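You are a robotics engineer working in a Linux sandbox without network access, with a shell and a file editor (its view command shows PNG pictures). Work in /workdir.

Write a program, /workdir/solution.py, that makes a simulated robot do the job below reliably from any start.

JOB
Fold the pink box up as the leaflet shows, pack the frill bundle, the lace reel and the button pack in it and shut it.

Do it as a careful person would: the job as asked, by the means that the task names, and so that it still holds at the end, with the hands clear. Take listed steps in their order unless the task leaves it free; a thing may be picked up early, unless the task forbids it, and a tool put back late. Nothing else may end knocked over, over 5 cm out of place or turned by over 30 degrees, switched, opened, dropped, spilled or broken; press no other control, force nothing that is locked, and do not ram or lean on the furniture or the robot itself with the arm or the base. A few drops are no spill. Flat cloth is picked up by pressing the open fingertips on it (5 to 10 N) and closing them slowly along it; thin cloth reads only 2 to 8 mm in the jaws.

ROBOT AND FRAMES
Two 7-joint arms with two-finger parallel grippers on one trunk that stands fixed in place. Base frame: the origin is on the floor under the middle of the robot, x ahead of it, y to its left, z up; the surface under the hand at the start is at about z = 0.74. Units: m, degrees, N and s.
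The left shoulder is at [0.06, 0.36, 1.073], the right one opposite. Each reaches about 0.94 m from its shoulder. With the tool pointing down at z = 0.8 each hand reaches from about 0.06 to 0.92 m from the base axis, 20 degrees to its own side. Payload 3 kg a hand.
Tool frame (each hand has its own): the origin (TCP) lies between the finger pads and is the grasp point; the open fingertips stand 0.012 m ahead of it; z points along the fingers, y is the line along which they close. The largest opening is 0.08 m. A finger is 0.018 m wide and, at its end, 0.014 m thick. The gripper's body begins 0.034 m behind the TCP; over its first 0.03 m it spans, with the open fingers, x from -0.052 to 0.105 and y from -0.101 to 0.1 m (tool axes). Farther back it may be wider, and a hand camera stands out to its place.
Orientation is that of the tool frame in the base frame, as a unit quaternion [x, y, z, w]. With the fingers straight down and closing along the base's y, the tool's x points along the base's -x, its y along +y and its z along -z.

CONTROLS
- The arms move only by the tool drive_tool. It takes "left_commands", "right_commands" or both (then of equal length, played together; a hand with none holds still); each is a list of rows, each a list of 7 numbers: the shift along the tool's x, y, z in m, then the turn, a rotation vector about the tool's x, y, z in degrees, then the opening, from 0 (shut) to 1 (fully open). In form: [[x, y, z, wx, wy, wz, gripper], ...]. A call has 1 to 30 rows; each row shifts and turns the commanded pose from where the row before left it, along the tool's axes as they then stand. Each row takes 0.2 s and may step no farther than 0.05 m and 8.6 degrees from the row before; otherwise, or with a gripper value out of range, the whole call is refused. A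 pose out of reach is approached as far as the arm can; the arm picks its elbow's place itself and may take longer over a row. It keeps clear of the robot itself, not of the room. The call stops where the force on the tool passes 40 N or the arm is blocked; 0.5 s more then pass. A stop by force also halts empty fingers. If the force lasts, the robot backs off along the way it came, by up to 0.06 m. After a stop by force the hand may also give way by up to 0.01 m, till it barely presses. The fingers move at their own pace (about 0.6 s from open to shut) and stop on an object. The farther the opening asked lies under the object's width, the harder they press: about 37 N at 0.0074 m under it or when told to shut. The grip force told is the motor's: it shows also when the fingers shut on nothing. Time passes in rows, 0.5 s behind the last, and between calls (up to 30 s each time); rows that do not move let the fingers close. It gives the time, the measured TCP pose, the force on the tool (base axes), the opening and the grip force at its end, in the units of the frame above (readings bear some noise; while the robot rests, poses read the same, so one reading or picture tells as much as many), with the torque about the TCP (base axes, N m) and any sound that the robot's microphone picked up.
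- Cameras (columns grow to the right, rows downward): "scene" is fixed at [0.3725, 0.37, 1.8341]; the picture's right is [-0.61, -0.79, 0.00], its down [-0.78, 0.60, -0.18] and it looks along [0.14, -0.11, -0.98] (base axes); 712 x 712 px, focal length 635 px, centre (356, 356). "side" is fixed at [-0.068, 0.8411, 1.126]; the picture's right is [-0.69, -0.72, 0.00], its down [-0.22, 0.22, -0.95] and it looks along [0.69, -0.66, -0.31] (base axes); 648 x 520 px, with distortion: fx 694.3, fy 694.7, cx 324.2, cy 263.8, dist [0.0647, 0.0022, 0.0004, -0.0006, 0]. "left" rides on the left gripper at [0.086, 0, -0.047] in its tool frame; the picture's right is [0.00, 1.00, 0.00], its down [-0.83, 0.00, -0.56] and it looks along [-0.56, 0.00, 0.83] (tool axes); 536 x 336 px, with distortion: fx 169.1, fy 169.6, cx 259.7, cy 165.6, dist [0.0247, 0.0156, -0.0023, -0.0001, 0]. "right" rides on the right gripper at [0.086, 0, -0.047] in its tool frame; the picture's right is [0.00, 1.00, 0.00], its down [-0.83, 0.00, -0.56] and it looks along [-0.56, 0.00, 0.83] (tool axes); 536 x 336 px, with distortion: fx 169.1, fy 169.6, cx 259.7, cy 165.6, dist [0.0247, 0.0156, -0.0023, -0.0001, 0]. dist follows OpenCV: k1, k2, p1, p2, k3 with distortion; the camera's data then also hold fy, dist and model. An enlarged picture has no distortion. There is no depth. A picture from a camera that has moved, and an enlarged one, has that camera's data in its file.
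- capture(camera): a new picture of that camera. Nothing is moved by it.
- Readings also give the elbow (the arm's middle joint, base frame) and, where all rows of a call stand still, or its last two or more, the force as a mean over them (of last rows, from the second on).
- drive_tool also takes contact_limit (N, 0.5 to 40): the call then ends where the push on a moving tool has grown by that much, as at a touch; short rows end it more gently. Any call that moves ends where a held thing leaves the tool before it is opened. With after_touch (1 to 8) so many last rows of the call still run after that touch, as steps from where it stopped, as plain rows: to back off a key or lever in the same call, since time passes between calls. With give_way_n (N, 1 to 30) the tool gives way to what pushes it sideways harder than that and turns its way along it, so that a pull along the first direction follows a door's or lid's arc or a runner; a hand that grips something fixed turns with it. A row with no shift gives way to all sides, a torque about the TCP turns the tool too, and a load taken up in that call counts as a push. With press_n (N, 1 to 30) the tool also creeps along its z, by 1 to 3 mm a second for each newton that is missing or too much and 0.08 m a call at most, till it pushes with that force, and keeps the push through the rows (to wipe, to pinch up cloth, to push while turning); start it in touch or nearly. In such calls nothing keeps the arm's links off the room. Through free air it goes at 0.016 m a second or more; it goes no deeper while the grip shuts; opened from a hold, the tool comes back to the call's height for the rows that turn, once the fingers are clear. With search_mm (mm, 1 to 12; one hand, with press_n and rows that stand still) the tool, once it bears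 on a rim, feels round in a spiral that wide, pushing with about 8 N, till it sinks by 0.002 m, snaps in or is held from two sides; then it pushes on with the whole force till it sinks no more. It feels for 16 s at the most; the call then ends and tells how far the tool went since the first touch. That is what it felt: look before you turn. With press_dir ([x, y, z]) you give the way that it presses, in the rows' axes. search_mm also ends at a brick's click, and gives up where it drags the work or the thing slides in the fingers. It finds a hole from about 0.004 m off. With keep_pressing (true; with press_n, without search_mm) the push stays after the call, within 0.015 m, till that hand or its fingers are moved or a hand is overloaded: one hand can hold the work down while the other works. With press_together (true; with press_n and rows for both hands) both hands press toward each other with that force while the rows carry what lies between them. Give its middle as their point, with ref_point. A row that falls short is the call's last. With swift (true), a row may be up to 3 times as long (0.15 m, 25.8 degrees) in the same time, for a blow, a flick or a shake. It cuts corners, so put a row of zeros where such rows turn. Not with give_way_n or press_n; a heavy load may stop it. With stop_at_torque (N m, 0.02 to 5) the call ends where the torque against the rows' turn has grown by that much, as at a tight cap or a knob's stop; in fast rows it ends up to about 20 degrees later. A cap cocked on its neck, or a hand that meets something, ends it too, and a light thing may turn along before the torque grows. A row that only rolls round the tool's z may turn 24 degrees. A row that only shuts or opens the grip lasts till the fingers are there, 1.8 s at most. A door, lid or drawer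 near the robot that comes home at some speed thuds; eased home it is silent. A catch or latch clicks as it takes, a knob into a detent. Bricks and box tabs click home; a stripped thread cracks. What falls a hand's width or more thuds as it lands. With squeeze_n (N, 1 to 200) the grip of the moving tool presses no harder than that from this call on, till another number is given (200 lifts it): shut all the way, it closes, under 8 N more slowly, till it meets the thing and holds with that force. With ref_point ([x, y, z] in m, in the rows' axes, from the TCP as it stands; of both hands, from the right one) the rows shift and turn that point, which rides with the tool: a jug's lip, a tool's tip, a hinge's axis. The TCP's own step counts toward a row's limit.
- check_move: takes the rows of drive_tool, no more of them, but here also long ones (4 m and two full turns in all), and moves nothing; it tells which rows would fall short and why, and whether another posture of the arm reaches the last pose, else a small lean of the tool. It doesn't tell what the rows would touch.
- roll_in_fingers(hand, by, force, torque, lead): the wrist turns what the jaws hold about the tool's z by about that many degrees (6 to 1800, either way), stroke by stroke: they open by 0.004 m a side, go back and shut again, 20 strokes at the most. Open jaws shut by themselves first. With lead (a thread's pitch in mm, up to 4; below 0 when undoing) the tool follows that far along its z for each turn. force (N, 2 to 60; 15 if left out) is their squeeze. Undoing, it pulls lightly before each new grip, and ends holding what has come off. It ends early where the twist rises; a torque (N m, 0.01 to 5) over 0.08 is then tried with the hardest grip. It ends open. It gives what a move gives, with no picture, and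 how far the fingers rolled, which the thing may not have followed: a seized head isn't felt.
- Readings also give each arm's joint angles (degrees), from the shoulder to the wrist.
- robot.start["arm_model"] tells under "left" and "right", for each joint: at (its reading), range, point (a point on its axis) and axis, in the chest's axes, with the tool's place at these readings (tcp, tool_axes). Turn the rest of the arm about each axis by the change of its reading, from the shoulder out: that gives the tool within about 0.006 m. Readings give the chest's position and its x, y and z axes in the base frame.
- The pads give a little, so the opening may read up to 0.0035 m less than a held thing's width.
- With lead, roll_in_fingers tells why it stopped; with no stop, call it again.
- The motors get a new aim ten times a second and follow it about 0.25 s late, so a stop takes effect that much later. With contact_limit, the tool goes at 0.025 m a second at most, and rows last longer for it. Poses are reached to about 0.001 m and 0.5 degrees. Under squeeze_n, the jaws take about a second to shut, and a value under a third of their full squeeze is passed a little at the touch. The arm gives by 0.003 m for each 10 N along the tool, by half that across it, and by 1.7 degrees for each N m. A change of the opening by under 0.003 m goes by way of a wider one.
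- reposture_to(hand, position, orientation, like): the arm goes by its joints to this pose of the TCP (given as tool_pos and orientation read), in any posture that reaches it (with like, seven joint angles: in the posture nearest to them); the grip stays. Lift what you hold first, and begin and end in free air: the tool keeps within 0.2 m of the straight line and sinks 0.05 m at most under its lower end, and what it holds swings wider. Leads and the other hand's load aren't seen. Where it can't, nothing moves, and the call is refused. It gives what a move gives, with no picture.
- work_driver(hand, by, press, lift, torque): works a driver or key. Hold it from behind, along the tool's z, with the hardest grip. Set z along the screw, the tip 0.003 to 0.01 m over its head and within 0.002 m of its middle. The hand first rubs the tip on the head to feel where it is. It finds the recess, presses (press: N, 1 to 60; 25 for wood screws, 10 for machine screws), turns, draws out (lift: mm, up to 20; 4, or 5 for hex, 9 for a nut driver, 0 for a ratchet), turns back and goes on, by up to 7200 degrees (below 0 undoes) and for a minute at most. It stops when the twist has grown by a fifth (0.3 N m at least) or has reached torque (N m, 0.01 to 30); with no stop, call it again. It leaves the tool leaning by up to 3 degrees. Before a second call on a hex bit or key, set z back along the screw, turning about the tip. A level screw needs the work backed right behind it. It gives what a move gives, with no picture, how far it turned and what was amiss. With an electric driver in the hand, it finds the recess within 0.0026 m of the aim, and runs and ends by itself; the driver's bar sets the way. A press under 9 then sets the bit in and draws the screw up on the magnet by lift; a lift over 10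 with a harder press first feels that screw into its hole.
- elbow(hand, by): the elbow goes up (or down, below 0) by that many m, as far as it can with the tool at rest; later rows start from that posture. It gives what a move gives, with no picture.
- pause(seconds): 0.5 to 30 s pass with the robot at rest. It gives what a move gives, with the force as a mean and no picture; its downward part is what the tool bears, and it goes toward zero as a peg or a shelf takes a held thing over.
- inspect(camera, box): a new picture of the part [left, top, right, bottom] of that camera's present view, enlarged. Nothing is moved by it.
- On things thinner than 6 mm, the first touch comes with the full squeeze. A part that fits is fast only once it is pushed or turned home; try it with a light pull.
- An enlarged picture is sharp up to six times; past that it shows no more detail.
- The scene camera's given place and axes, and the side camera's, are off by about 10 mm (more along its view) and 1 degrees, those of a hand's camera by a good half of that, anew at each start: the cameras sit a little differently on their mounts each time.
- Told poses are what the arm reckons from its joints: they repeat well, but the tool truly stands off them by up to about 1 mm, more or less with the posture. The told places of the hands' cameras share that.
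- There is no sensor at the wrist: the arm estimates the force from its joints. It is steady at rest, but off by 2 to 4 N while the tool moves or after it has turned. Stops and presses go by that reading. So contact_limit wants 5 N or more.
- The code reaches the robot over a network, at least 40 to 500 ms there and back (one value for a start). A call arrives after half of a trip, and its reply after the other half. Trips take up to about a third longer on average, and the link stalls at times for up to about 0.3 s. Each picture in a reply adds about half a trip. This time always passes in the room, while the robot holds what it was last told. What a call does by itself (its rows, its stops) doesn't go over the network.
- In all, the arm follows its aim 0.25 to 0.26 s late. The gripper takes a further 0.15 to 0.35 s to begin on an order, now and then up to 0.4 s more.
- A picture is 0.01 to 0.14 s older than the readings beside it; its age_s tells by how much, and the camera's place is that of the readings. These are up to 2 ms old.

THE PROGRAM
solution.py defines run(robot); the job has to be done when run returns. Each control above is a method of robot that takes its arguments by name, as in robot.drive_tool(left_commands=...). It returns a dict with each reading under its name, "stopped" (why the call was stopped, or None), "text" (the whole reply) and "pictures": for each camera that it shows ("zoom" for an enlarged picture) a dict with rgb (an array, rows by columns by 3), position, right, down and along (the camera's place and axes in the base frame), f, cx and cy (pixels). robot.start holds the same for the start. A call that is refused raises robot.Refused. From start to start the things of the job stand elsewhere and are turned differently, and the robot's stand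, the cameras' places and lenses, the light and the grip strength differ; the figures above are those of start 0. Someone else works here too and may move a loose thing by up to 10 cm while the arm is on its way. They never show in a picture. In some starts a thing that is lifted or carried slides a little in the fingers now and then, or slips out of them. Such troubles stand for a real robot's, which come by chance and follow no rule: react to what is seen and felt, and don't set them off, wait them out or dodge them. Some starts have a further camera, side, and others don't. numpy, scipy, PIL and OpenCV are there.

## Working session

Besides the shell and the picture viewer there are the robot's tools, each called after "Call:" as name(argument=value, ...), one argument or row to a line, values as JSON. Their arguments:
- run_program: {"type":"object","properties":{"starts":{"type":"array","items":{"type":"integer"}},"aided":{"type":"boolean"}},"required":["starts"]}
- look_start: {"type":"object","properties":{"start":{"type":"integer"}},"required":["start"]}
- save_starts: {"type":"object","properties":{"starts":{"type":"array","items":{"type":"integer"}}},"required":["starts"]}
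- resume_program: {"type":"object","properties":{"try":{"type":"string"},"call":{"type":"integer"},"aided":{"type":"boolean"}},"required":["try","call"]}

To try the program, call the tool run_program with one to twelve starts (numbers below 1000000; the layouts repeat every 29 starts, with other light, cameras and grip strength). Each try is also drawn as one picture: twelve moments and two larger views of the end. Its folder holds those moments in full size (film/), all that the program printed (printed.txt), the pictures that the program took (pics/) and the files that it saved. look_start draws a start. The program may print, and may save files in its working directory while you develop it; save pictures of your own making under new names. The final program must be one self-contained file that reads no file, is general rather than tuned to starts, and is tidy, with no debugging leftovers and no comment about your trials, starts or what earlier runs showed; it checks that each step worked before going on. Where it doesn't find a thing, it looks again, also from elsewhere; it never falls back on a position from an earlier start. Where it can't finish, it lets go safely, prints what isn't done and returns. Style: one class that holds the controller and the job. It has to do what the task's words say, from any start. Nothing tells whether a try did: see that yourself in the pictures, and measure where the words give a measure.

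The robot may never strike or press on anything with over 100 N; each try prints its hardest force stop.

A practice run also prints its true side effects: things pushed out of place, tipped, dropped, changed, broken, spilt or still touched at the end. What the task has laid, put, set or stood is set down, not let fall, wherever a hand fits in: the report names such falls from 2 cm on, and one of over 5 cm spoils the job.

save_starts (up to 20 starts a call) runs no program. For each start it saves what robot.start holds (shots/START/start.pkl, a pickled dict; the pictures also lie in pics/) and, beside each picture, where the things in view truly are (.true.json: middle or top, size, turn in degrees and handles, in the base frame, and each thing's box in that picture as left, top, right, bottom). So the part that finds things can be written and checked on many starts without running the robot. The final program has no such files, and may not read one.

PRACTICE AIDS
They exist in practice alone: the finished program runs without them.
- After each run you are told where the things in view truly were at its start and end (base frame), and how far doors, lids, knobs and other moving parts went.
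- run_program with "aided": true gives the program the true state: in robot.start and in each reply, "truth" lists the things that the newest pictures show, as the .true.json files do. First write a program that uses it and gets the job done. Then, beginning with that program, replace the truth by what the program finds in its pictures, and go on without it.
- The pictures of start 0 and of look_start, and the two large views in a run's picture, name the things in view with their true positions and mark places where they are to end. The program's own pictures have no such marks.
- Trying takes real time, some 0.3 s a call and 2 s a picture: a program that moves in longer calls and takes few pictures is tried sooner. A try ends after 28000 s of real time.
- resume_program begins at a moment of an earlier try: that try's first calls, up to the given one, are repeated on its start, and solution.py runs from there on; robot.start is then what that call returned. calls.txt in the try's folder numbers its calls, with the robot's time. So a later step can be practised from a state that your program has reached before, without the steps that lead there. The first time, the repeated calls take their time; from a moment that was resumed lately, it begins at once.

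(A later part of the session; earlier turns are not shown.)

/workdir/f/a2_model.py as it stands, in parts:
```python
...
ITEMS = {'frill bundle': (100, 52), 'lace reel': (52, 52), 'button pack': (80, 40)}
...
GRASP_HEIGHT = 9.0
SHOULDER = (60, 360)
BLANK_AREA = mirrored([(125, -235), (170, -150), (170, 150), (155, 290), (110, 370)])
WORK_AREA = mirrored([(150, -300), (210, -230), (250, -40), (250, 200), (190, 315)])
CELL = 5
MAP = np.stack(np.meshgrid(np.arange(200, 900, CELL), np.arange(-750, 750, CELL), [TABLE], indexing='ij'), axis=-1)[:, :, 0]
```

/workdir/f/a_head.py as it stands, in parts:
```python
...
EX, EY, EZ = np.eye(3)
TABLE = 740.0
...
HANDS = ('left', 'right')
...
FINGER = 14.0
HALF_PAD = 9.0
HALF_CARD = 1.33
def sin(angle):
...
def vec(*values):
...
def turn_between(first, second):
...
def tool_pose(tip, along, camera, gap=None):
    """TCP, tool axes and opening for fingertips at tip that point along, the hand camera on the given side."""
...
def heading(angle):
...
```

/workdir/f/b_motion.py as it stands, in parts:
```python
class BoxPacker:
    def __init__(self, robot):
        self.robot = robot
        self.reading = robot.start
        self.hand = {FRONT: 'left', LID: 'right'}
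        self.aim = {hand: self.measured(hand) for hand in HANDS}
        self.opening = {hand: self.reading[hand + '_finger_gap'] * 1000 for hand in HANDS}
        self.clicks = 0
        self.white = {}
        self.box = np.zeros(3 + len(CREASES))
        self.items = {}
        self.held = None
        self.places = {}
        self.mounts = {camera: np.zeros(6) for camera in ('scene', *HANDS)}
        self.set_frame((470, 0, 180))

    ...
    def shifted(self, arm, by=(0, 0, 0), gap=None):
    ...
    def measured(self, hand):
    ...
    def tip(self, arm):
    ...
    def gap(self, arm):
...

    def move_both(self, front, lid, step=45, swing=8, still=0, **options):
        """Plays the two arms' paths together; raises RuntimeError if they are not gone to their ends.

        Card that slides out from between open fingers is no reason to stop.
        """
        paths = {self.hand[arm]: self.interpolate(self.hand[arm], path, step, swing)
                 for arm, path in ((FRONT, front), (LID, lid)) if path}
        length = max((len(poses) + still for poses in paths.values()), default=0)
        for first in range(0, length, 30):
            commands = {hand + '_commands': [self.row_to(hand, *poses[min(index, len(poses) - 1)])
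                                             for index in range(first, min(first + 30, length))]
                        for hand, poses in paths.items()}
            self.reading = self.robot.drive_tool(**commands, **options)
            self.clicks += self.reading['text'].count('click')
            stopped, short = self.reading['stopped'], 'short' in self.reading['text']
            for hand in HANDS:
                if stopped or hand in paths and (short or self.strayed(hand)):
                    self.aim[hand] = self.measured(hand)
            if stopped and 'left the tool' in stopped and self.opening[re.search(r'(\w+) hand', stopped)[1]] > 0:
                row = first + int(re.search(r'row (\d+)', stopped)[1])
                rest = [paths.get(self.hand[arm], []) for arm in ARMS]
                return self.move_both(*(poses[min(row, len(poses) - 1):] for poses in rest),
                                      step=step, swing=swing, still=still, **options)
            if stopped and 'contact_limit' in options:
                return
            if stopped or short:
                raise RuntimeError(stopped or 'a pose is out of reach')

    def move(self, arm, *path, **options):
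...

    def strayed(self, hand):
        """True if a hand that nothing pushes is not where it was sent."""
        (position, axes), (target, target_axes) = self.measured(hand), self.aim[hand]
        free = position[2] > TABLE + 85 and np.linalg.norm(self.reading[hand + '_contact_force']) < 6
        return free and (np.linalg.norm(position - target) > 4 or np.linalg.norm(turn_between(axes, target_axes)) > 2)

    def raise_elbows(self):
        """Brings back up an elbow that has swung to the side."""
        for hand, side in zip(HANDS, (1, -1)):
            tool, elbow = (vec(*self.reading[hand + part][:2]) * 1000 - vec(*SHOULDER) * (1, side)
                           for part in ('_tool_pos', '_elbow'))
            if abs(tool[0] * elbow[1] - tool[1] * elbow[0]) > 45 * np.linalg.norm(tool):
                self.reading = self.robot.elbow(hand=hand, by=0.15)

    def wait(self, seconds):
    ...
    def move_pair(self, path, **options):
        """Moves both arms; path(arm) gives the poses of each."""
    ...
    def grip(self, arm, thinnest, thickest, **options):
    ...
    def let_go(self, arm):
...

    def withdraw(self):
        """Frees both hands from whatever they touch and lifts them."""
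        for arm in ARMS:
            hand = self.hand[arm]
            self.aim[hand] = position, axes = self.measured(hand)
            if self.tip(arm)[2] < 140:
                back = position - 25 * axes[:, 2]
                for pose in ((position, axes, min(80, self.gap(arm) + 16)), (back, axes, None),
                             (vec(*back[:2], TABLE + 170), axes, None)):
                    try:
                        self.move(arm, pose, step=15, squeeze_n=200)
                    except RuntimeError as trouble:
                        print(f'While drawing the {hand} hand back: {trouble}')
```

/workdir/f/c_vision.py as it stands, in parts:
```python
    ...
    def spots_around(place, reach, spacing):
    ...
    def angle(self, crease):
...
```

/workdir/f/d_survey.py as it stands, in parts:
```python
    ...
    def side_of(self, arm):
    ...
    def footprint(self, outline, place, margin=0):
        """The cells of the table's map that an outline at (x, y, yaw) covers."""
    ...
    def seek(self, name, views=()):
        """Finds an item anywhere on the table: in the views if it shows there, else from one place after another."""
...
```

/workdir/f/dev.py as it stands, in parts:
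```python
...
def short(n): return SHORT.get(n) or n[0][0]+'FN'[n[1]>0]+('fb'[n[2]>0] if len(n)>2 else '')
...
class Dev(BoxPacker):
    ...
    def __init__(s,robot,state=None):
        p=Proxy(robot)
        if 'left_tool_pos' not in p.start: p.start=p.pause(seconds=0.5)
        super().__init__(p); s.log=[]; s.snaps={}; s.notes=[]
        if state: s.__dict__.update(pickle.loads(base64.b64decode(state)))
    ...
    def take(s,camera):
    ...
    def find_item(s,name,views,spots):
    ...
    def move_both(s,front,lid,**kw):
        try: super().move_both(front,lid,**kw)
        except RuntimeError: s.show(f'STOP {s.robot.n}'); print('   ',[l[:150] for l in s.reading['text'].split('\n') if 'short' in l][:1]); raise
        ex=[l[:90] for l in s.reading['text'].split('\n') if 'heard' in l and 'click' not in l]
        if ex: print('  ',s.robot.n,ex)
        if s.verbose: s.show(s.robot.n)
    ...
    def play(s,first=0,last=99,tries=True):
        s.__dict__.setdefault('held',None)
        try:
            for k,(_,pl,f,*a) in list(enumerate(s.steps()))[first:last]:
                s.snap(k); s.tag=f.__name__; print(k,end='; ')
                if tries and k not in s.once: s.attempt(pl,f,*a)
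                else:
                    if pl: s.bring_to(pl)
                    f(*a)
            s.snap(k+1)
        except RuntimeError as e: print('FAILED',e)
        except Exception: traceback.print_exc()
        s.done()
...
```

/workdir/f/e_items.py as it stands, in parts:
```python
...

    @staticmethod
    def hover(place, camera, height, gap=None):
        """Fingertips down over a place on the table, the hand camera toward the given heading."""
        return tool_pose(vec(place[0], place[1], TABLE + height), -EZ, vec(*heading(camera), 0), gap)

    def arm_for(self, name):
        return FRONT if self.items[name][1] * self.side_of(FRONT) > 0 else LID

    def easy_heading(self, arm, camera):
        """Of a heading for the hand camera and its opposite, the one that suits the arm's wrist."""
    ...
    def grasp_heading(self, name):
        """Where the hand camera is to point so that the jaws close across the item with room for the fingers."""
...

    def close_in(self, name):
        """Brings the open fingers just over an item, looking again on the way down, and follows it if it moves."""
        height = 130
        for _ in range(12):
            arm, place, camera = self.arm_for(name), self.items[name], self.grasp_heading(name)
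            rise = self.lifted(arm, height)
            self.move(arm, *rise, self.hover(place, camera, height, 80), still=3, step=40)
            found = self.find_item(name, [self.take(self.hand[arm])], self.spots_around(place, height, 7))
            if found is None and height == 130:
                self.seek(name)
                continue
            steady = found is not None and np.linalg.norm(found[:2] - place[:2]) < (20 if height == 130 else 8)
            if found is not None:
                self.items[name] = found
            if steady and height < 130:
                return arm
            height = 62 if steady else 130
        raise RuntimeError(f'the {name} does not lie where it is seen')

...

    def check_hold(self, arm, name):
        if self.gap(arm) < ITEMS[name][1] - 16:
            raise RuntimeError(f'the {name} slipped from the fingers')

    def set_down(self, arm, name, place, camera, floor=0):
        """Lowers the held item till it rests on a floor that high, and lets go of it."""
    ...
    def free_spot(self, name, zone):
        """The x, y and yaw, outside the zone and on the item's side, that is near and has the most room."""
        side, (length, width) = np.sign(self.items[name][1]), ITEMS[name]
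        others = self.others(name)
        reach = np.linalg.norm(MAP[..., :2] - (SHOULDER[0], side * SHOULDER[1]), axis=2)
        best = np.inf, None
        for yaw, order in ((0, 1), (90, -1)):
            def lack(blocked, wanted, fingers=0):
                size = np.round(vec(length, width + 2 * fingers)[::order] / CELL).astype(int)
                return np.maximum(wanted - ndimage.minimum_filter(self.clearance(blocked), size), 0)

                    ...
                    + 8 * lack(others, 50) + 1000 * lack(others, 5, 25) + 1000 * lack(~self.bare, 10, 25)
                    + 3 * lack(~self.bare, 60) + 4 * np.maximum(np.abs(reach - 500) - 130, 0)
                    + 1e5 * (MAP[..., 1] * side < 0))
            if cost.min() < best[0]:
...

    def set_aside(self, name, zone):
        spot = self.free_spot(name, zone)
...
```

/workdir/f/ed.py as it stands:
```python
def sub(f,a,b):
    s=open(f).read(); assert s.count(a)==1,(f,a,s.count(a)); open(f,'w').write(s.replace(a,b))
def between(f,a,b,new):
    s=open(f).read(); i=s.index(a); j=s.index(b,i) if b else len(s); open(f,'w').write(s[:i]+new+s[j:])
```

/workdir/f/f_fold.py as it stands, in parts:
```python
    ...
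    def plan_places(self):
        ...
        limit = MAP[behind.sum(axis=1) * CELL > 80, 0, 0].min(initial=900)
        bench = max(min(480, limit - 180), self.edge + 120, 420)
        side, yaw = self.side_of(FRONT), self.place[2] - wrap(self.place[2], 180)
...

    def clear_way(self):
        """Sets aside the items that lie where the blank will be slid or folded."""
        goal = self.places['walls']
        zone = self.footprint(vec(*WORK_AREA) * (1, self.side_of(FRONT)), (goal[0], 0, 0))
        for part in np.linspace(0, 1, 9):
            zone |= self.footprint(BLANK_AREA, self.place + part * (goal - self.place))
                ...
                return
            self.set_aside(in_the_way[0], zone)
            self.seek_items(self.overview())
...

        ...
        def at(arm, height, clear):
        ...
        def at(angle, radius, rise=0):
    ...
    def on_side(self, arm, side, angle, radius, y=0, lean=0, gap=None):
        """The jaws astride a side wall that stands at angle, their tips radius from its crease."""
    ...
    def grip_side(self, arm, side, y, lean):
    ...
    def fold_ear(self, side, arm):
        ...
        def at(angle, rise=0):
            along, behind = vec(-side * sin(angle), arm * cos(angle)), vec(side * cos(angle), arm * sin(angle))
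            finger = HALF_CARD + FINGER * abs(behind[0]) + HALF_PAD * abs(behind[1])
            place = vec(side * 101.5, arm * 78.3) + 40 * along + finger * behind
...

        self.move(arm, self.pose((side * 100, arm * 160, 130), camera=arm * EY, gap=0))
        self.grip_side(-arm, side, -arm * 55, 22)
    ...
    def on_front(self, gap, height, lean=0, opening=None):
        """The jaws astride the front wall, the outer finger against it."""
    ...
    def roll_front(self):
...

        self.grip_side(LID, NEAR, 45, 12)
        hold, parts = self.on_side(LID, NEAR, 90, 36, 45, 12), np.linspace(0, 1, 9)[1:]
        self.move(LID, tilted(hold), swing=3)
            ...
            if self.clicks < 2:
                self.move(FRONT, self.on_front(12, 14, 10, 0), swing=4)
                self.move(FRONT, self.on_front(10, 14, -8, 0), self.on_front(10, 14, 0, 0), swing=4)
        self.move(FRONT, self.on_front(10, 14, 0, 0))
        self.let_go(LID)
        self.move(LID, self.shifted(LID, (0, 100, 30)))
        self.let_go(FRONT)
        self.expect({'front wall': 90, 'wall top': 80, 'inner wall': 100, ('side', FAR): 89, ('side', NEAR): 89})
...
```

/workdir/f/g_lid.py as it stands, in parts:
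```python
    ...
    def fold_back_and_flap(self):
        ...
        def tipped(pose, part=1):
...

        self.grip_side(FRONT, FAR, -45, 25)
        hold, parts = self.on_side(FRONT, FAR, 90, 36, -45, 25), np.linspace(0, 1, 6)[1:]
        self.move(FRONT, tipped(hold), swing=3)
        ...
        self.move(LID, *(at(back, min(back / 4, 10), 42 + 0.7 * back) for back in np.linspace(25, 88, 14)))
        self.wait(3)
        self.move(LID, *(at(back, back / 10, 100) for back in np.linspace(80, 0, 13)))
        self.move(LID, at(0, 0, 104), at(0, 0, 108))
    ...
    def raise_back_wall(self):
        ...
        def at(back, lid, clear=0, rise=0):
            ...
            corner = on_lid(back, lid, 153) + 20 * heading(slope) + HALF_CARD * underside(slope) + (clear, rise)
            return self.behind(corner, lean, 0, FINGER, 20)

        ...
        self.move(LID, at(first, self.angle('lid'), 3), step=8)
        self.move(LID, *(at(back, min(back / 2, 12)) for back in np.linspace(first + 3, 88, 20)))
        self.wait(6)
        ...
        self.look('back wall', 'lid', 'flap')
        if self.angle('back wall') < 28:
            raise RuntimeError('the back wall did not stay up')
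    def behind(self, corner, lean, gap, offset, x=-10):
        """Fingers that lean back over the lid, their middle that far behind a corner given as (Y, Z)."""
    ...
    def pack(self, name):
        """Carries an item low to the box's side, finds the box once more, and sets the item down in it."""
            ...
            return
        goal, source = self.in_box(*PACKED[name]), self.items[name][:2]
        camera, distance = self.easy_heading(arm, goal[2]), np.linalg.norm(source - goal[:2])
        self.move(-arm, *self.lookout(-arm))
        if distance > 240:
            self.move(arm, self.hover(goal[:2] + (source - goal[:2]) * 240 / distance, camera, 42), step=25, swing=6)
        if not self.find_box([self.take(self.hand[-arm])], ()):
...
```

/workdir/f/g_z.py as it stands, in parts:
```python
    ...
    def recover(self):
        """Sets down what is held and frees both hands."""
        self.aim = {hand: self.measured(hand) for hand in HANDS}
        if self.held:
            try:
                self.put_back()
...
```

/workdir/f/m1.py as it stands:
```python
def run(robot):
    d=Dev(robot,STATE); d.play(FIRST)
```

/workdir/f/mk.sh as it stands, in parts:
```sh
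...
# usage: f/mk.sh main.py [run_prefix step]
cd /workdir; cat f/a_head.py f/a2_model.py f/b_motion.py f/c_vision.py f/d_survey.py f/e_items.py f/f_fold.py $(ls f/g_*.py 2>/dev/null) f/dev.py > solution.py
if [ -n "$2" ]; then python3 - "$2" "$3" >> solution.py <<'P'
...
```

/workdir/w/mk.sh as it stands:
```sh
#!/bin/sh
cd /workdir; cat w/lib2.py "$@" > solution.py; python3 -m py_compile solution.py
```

Call:
run_program(
  starts=[46],
  aided=true,
)

```text
start 46: the program ran to its end; ended at 105 s after 54 calls; force stops 0; side effects: none; picture: runs/092_start46/film.png
truly, at the start (base frame, m): pink box middle [0.494, 0.089, 0.741], turned -175.0 degrees; frill bundle middle [0.465, 0.439, 0.75], turned -7.0 degrees; pink box inside top [0.494, 0.087, 0.743], turned -175.0 degrees; lace reel middle [0.533, -0.47, 0.75], turned 80.0 degrees; button pack middle [0.352, -0.351, 0.75], turned 75.0 degrees; pink box front wall middle [0.484, 0.196, 0.741], turned to -0.0 degrees (shut 90.0, open 0.0); pink box wall top middle [0.481, 0.226, 0.741], turned to -0.0 degrees (shut 90.0, open 0.0); pink box inner wall middle [0.478, 0.255, 0.741], turned to -0.0 degrees (shut 90.0, open 0.0); pink box left front ear middle [0.611, 0.208, 0.741], turned to -0.0 degrees (shut 90.0, open 0.0); pink box right front ear middle [0.356, 0.184, 0.741], turned to -0.0 degrees (shut 90.0, open 0.0); pink box left side middle [0.622, 0.101, 0.741], turned to 0.0 degrees (shut 90.0, open 0.0); pink box right side middle [0.366, 0.077, 0.741], turned to 0.0 degrees (shut 90.0, open 0.0); pink box back wall middle [0.504, -0.019, 0.741], turned to -0.0 degrees (shut 90.0, open 0.0); pink box lid flap middle [0.523, -0.22, 0.741], turned to 0.0 degrees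 (shut 90.0, open 0.0); pink box left back ear middle [0.632, -0.006, 0.741], turned to 0.0 degrees (shut 90.0, open 0.0); pink box right back ear middle [0.377, -0.03, 0.741], turned to 0.0 degrees (shut 90.0, open 0.0)
truly, at the end (base frame, m): pink box middle [0.494, 0.089, 0.741], turned -175.0 degrees; frill bundle middle [0.465, 0.439, 0.75], turned -7.0 degrees; pink box inside top [0.494, 0.087, 0.743], turned -175.0 degrees; lace reel middle [0.533, -0.47, 0.75], turned 80.0 degrees; button pack middle [0.352, -0.351, 0.75], turned 75.0 degrees; pink box lid flap middle [0.523, -0.22, 0.741], turned to 0.0 degrees (shut 90.0, open 0.0); yellow t-shirt middle [0.672, -0.494, 0.748], its own corners (two of the hem, then the upper outer ends) [[0.738, -0.373, 0.742], [0.731, -0.375, 0.756], [0.809, -0.475, 0.749], [0.818, -0.485, 0.75]], the middle of its top edge [0.576, -0.397, 0.763], 32% lying open; pink box right lid wing middle [0.397, -0.136, 0.741], turned to 0.0 degrees (shut 90.0, open 0.0); pink box lid middle [0.514, -0.122, 0.741], turned to 0.0 degrees (shut 90.0, open 0.0); pink box left lid wing middle [0.631, -0.114, 0.741], turned to 0.0 degrees (shut 90.0, open 0.0); pink box inner wall middle [0.478, 0.255, 0.741], turned to -0.0 degrees (shut 90.0, open 0.0); pink box right back ear middle [0.377, -0.03, 0.741], turned to 0.0 degrees (shut 90.0, open 0.0); pink box back wall middle [0.504, -0.019, 0.741], turned to -0.0 degrees (shut 90.0, open 0.0); pink box wall top middle [0.481, 0.226, 0.741], turned to -0.0 degrees (shut 90.0, open 0.0); pink scarf middle [0.695, 0.458, 0.758], its own corners [[0.734, 0.433, 0.741], [0.795, 0.54, 0.741], [0.6, 0.551, 0.741], [0.566, 0.391, 0.741]], 37% lying open; pink box front wall middle [0.484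, 0.196, 0.741], turned to -0.0 degrees (shut 90.0, open 0.0)
truly, parts that move: pink box front wall turns from 90 (shut) to 0 (open) degrees: -0 at the start, -0 to -0 on the way, -0 at the end; pink box wall top turns from 90 (shut) to 0 (open) degrees: -0 at the start, -0 to -0 on the way, -0 at the end; pink box inner wall turns from 90 (shut) to 0 (open) degrees: -0 at the start, -0 to -0 on the way, -0 at the end; pink box left front ear turns from 90 (shut) to 0 (open) degrees: -0 at the start, -0 to -0 on the way, -0 at the end; pink box right front ear turns from 90 (shut) to 0 (open) degrees: -0 at the start, -0 to -0 on the way, -0 at the end; pink box left side turns from 90 (shut) to 0 (open) degrees: 0 at the start, 0 to 0 on the way, 0 at the end; pink box right side turns from 90 (shut) to 0 (open) degrees: 0 at the start, 0 to 0 on the way, 0 at the end; pink box back wall turns from 90 (shut) to 0 (open) degrees: -0 at the start, -0 to -0 on the way, -0 at the end
61["ow 1 (row 1: the arm would meet the robot\'s body; short by 0.031 m and 0.0 degrees)"]'] 1
280 280 ['1', '22["ow 2 (row 2: the arm would meet the robot\'s body; short by 0.023 m and 0.0 degrees)"]', '50["ow 1 (row 1: the arm would meet the robot\'s body; short by 0.025 m and 0.0 degrees)"]'] 1
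280 160 ['1', '45["ow 1 (row 1: the arm would meet the robot\'s body; short by 0.011 m and 0.0 degrees)"]', '72["ow 1 (row 1: the arm would meet the robot\'s body; short by 0.036 m and 0.0 degrees)"]'] 1
260 220 ['21["ow 4 (row 4: the arm would meet the robot\'s body; short by 0.02 m and 0.0 degrees)"]', '71["ow 1 (row 1: the arm would meet the robot\'s body; short by 0.035 m and 0.0 degrees)"]', '97["ow 1 (row 1: the arm would meet the robot\'s body; short by 0.032 m and 0.0 degrees)"]'] 2
260 280 ["4['ow 8 (row 8: joint 4 at its end (1 is at the shoulder); short by 0.004 m and 1.0 degrees)']", '1', '1'] 1
260 160 ['1', '1', '1'] 1
240 220 ["20['ow 5 (row 5: joint 4 at its end (1 is at the shoulder); short by 0.02 m and 0.0 degrees)']", "61['ow 1 (row 1: joint 2, 4 at its end (1 is at the shoulder); short by 0.025 m and 0.0 degrees)']", "75['ow 1 (row 1: joint 4 at its end (1 is at the shoulder); short by 0.033 m and 0.0 degrees)']"] 1
240 280 ["18['ow 8 (row 8: joint 2, 4 at its end (1 is at the shoulder); short by 0.018 m and 6.0 degrees)']", "66['ow 1 (row 1: joint 2, 4 at its end (1 is at the shoulder); short by 0.03 m and 2.0 degrees)']", "82['ow 1 (row 1: joint 4 at its end (1 is at the shoulder); short by 0.021 m and 1.0 degrees)']"] 1
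240 160 ["18['ow 8 (row 8: joint 4 at its end (1 is at the shoulder); short by 0.019 m and 6.0 degrees)']", "65['ow 1 (row 1: joint 2, 4 at its end (1 is at the shoulder); short by 0.03 m and 3.0 degrees)']", "81['ow 1 (row 1: joint 4 at its end (1 is at the shoulder); short by 0.021 m and 1.0 degrees)']"] 0
keep?
158['ow 1 (row 1: joint 2, 4 at its end (1 is at the shoulder); short by 0.039 m and 0.0 degrees)']
t: 103.5
left_tool_pos: [0.4224, 0.4501, 1.0419]
left_orientation: [-0.001, 0.992, 0.0, -0.123]
left_contact_force: [1.5, -0.9, -1.1]
left_wrist_torque: [0.02, 0.33, 0.02]
left_finger_gap: 0.0799
left_finger_force: 0.1
left_joint angles: [0.0, -20.6, -11.8, 142.2, -7.1, 72.1, -7.5]
left_elbow: [0.024, 0.377, 1.3969]
right_tool_pos: [0.3181, -0.3598, 0.8817]
right_orientation: [-0.339, 0.941, -0.002, -0.001]
right_contact_force: [-0.9, -0.3, 0.2]
right_wrist_torque: [-0.07, -0.05, 0.15]
right_fin
[150.8   0.2   0.9]
```

```bash
cd /workdir; head -4 runs/092_start46/printed.txt | cut -c1-260; cd f; cp -r /workdir/f /workdir/w/f_bak1; cat > e.py <<'P'
from ed import *
# ---- motion
sub('b_motion.py','''    def move_both(self, front, lid, step=45, swing=8, still=0, **options):
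        """Plays the two arms' paths together; raises RuntimeError if they are not gone to their ends.
''','''    def move_both(self, front, lid, step=45, swing=8, still=0, slack=5, **options):
        """Plays the two arms' paths together; raises RuntimeError if they are stopped or end over slack short.
''')
between('b_motion.py',"            stopped, short = self.reading['stopped']","            if stopped and 'left the tool'",'''            stopped, short = self.reading['stopped'], 'short' in self.reading['text']
            miss = max(self.miss(hand) for hand in paths)
            for hand in HANDS:
                if stopped or hand in paths and (short or self.strayed(hand)):
                    self.aim[hand] = self.measured(hand)
''')
sub('b_motion.py',"step=step, swing=swing, still=still, **options)","step=step, swing=swing, still=still, slack=slack, **options)")
sub('b_motion.py',"            if stopped or short:\n","            if stopped or short and miss > slack:\n")
between('b_motion.py',"    def strayed","    def raise_elbows",'''    def miss(self, hand):
        """How far a hand is from where it was sent; a degree counts as 2 mm."""
        (position, axes), (target, target_axes) = self.measured(hand), self.aim[hand]
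        return max(np.linalg.norm(position - target), 2 * np.linalg.norm(turn_between(axes, target_axes)))

    def strayed(self, hand):
        """True if a hand that nothing pushes is not where it was sent."""
        free = self.measured(hand)[0][2] > TABLE + 85 and np.linalg.norm(self.reading[hand + '_contact_force']) < 6
        return free and self.miss(hand) > 4

''')
between('b_motion.py',"    def withdraw",None,'''    def withdraw(self):
        """Opens both hands, draws them back from whatever they touch and lifts them apart."""
        def opened(arm):
            return [self.shifted(arm, gap=min(80, self.gap(arm) + 16))]

        def backed(arm):
            position, axes = self.aim[self.hand[arm]]
            return [(position - 45 * axes[:, 2], axes, None)]

        def lifted(arm):
            position, axes = self.aim[self.hand[arm]]
            return [(position + (0, 50 * self.side_of(arm), max(0, 170 - self.tip(arm)[2])), axes, None)]

        self.aim = {hand: self.measured(hand) for hand in HANDS}
        for path in (opened, backed, lifted):
            try:
                self.move_pair(path, step=15, still=2, slack=100, squeeze_n=200)
            except RuntimeError as trouble:
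                print(f'While drawing the hands back: {trouble}')
''')
# ---- items
between('e_items.py',"    @staticmethod\n    def hover","    def arm_for",'''    @staticmethod
    def hover(place, camera, height, gap=None, lean=(0, 0)):
        """Fingertips over a place on the table, the hand camera toward a heading; they lean that way and across it."""
        level = lean[0] * heading(camera) + lean[1] * heading(camera + 90)
        return tool_pose(vec(place[0], place[1], TABLE + height), vec(*np.radians(level), -1), vec(*heading(camera), 0), gap)

''')
between('e_items.py',"    def close_in","    def check_hold",'''    def grasp_lean(self, name, camera):
        """How the fingers have to lean for an item that is very near the shoulder or very far from it."""
        inward = vec(*SHOULDER) * (1, self.side_of(self.arm_for(name))) - self.items[name][:2]
        distance = np.linalg.norm(inward)
        lean = np.interp(distance, (240, NEAREST - 1, NEAREST, FARTHEST, FARTHEST + 1, 810), (25, 5, 0, 0, -5, -20))
        return np.clip(lean * vec(heading(camera), heading(camera + 90)) @ inward / distance, (-25, -8), (25, 8))

    def close_in(self, name):
        """Brings the open fingers just over an item, looking again on the way down, and follows it if it moves."""
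        height = 130
        for _ in range(12):
            arm, place, camera = self.arm_for(name), self.items[name], self.grasp_heading(name)
            pose = self.hover(place, camera, height, 80, self.grasp_lean(name, camera))
            self.move(arm, *self.lifted(arm, height), pose, still=3, step=40, slack=40)
            found = self.find_item(name, [self.take(self.hand[arm])], self.spots_around(place, height, 7))
            if found is None and height == 130:
                self.seek(name)
                continue
            steady = found is not None and np.linalg.norm(found[:2] - place[:2]) < (20 if height == 130 else 8)
            if found is not None:
                self.items[name] = found
            if steady and height < 130 and arm == self.arm_for(name):
                return arm
            height = 62 if steady and arm == self.arm_for(name) else 130
        raise RuntimeError(f'the {name} does not lie where it is seen')

    def pick(self, name):
        """Takes an item in the nearer hand and lifts it a little; returns the arm."""
        arm, width = self.close_in(name), ITEMS[name][1]
        place, camera = self.items[name], self.grasp_heading(name)
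        self.lean = self.grasp_lean(name, camera)
        self.move(arm, self.shifted(arm, gap=min(80, width + 26)), self.holding(place, camera, 60))
        self.move(arm, self.holding(place, camera, GRASP_HEIGHT), contact_limit=8)
        if self.tip(arm)[2] > GRASP_HEIGHT + 5:
            raise RuntimeError(f'a finger came down on the {name}')
        self.grip(arm, width - 14, width + 5, squeeze_n=25)
        self.held = arm, name, place, camera
        self.move(arm, self.holding(place, camera, 42), step=15, slack=15)
        self.check_hold(arm, name)
        return arm

    def holding(self, place, camera, height):
        """The hand over a place, leaning as it did for its last grasp."""
        return self.hover(place, camera, height, lean=self.lean)

''')
s=open('e_items.py').read(); i=s.index('    def check_hold'); s=s[:i]+s[i:].replace('self.hover(','self.holding('); open('e_items.py','w').write(s)
sub('e_items.py',"self.holding(place, camera, 130), step=15, still=3)","self.holding(place, camera, 130), step=15, still=3, slack=40)")
sub('e_items.py',"+ 1e5 * (MAP[..., 1] * side < 0))","+ 1e5 * ((MAP[..., 1] * side < 0) | (reach < NEAREST + 20) | (reach > FARTHEST - 20)))")
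between('e_items.py',"    def set_aside",None,'''    def set_aside(self, arm, name, zone):
        """Sets the held item down outside the zone."""
        spot = self.free_spot(name, zone)
        camera = self.easy_heading(arm, spot[2])
        self.move(arm, self.holding(spot, camera, 42), step=25, swing=6)
        self.set_down(arm, name, spot, camera)
''')
sub('a2_model.py',"SHOULDER = (60, 360)\n","SHOULDER = (60, 360)\nNEAREST, FARTHEST = 325, 735\n")
sub('b_motion.py',"        self.held = None\n","        self.held = None\n        self.lean = np.zeros(2)\n")
# ---- fold
sub('f_fold.py',"bench = max(min(480, limit - 180), self.edge + 120, 420)","bench = max(min(480, limit - 190), self.edge + 120, 435)")
sub('f_fold.py','''    def clear_way(self):
        """Sets aside the items that lie where the blank will be slid or folded."""
        goal = self.places['walls']
        zone = self.footprint(vec(*WORK_AREA) * (1, self.side_of(FRONT)), (goal[0], 0, 0))
''','''    def work_zone(self):
        return self.footprint(vec(*WORK_AREA) * (1, self.side_of(FRONT)), (self.places['walls'][0], 0, 0))

    def clear_way(self):
        """Sets aside the items that lie where the blank will be slid or folded."""
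        goal, zone = self.places['walls'], self.work_zone()
''')
sub('f_fold.py',"self.set_aside(in_the_way[0], zone)","self.set_aside(self.pick(in_the_way[0]), in_the_way[0], zone)")
between('f_fold.py',"            finger = HALF_CARD + FINGER","        self.move(arm, self.pose((side * 100",'''            lean = np.interp(angle, (-18, 30), (14, 0)) if side == FAR else 0
            finger = HALF_CARD + FINGER * abs(behind[0]) + HALF_PAD * abs(behind[1]) + 18 * sin(lean)
            place = vec(side * 101.5, arm * 78.3) + 40 * along + finger * behind
            return self.pose((*place, 35 + rise), vec(-sin(lean), -arm * sin(14), -1), arm * EY, 0)

''')
sub('f_fold.py',"self.grip_side(LID, NEAR, 45, 12)","self.grip_side(LID, NEAR, 52, 18)")
sub('f_fold.py',"self.on_side(LID, NEAR, 90, 36, 45, 12)","self.on_side(LID, NEAR, 90, 36, 52, 18)")
sub('f_fold.py','''                self.move(FRONT, self.on_front(12, 14, 10, 0), swing=4)
                self.move(FRONT, self.on_front(10, 14, -8, 0), self.on_front(10, 14, 0, 0), swing=4)
''','''                self.move(FRONT, self.on_front(12, 14, 10, 0), swing=4)
                self.move(FRONT, self.on_front(10, 14, -6, 0), self.on_front(10, 14, 0, 0), swing=4, slack=20)
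''')
sub('f_fold.py','''        self.let_go(LID)
        self.move(LID, self.shifted(LID, (0, 100, 30)))
''','''        self.move(LID, self.shifted(LID, gap=30))
        self.move(LID, self.shifted(LID, (0, 10, 35)), self.shifted(LID, (0, 100, 105)))
''')
# ---- lid
between('g_lid.py',"        self.grip_side(FRONT, FAR, -45, 25)\n        hold, parts","        self.wait(3)",'''        first, lid, flap = map(self.angle, ('back wall', 'lid', 'flap'))
        if flap > 50:
            return
        self.grip_side(FRONT, FAR, -48, 26)
        if first + lid > 18:
            slope = max(first + lid + flap, 35)
            self.move(LID, at(first, lid, slope, 72, 90))
            self.move(LID, at(first, lid, slope), step=15)
            self.grip(LID, 1, 6)
        else:
            hold, parts = self.on_side(FRONT, FAR, 90, 36, -48, 26), np.linspace(0, 1, 6)[1:]
            self.move(FRONT, tipped(hold), swing=3)
            self.move(LID, tipped(at(18, 0, 45, 72, 90)), tipped(at(first - 4.5, lid, 35 + flap, 72, 60)))
            self.move(LID, tipped(at(first - 4.5, lid, 35 + flap)), step=15)
            self.grip(LID, 1, 6)
            self.move_both([tipped(hold, 1 - part) for part in parts],
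                           [tipped(at(first + (25 - first) * part - 4.5, 5 * part, 55 + (flap - 20) * (1 - part)), 1 - part) for part in parts])
        self.move(LID, *(at(back, min(back / 4, 10), 42 + 0.7 * back) for back in np.linspace(max(first, 25), 84, 13)), slack=40)
''')
sub('g_lid.py',"for back in np.linspace(80, 0, 13)))","for back in np.linspace(76, 0, 13)))")
sub('g_lid.py',"return self.behind(corner, lean, 0, FINGER, 20)","return self.behind(corner, lean, 0, FINGER)")
sub('g_lid.py','''        self.grip_side(FRONT, FAR, -45, 25)
        self.move(LID, at(first, self''','''        self.grip_side(FRONT, FAR, -48, 32)
        self.move(LID, at(first, self''')
sub('g_lid.py',"np.linspace(first + 3, 88, 20)))","np.linspace(first + 3, 86, 20)), slack=40)")
sub('g_lid.py',"if self.angle('back wall') < 28:","if self.angle('back wall') + self.angle('lid') < 32:")
sub('g_lid.py','''            return
        goal, source =''','''            return
        if self.lean.any():
            self.set_aside(arm, name, self.work_zone())
            return self.pack(name)
        goal, source =''')
sub('g_z.py',"        self.aim = {hand: self.measured(hand) for hand in HANDS}\n        if self.held:\n","        if self.held:\n")
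sub('dev.py',"        super().__init__(p); s.log","        super().__init__(p); s.log") 
sub('dev.py',"        except RuntimeError as e: print('FAILED',e)","        except RuntimeError as e: print('FAILED',e); tries and s.recover()")
sub('dev.py',"        if ex: print","        ex+=[l[l.find('row'):][:110] for l in s.reading['text'].split('\\n') if 'short' in l][:1]\n        if ex: print")
P
python3 e.py; ./mk.sh f/m1.py; cat names.py
```

```text
300 220 ['0', '1', '1'] 0
300 280 ['1', '1', '1'] 0
300 160 ['0', '1', '1'] 1
280 220 ['1', '34["ow 2 (row 2: the arm would meet the robot\'s body; short by 0.034 m and 0.0 degrees)"]', '61["ow 1 (row 1: the arm would meet the robot\'s body; short by 0.031 m and 0.0 degrees)"]'] 1
# crude check for undefined names and attributes
import ast,builtins,sys
src=open('/workdir/solution.py').read(); t=ast.parse(src)
defs=set(dir(builtins)); attrs=set()
for n in ast.walk(t):
    if isinstance(n,(ast.FunctionDef,ast.ClassDef)): defs.add(n.name); attrs.add(n.name)
    elif isinstance(n,ast.Name) and isinstance(n.ctx,ast.Store): defs.add(n.id)
    elif isinstance(n,ast.arg): defs.add(n.arg)
    elif isinstance(n,ast.alias): defs.add((n.asname or n.name).split('.')[0])
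    elif isinstance(n,ast.ExceptHandler) and n.name: defs.add(n.name)
    elif isinstance(n,ast.Attribute) and isinstance(n.ctx,ast.Store): attrs.add(n.attr)
for n in ast.walk(t):
    if isinstance(n,ast.Name) and n.id not in defs: print('undefined',n.id,n.lineno)
    if isinstance(n,ast.Attribute) and isinstance(n.value,ast.Name) and n.value.id=='self' and n.attr not in attrs: print('no attr',n.attr,n.lineno)
```

```bash
cd /workdir/f; cat > e.py <<'P'
from ed import *
sub('g_z.py',"        if self.held:\n","        self.aim = {hand: self.measured(hand) for hand in HANDS}\n        if self.held:\n")
P
python3 e.py; ./mk.sh f/m1.py
```

```text
(no output)
```

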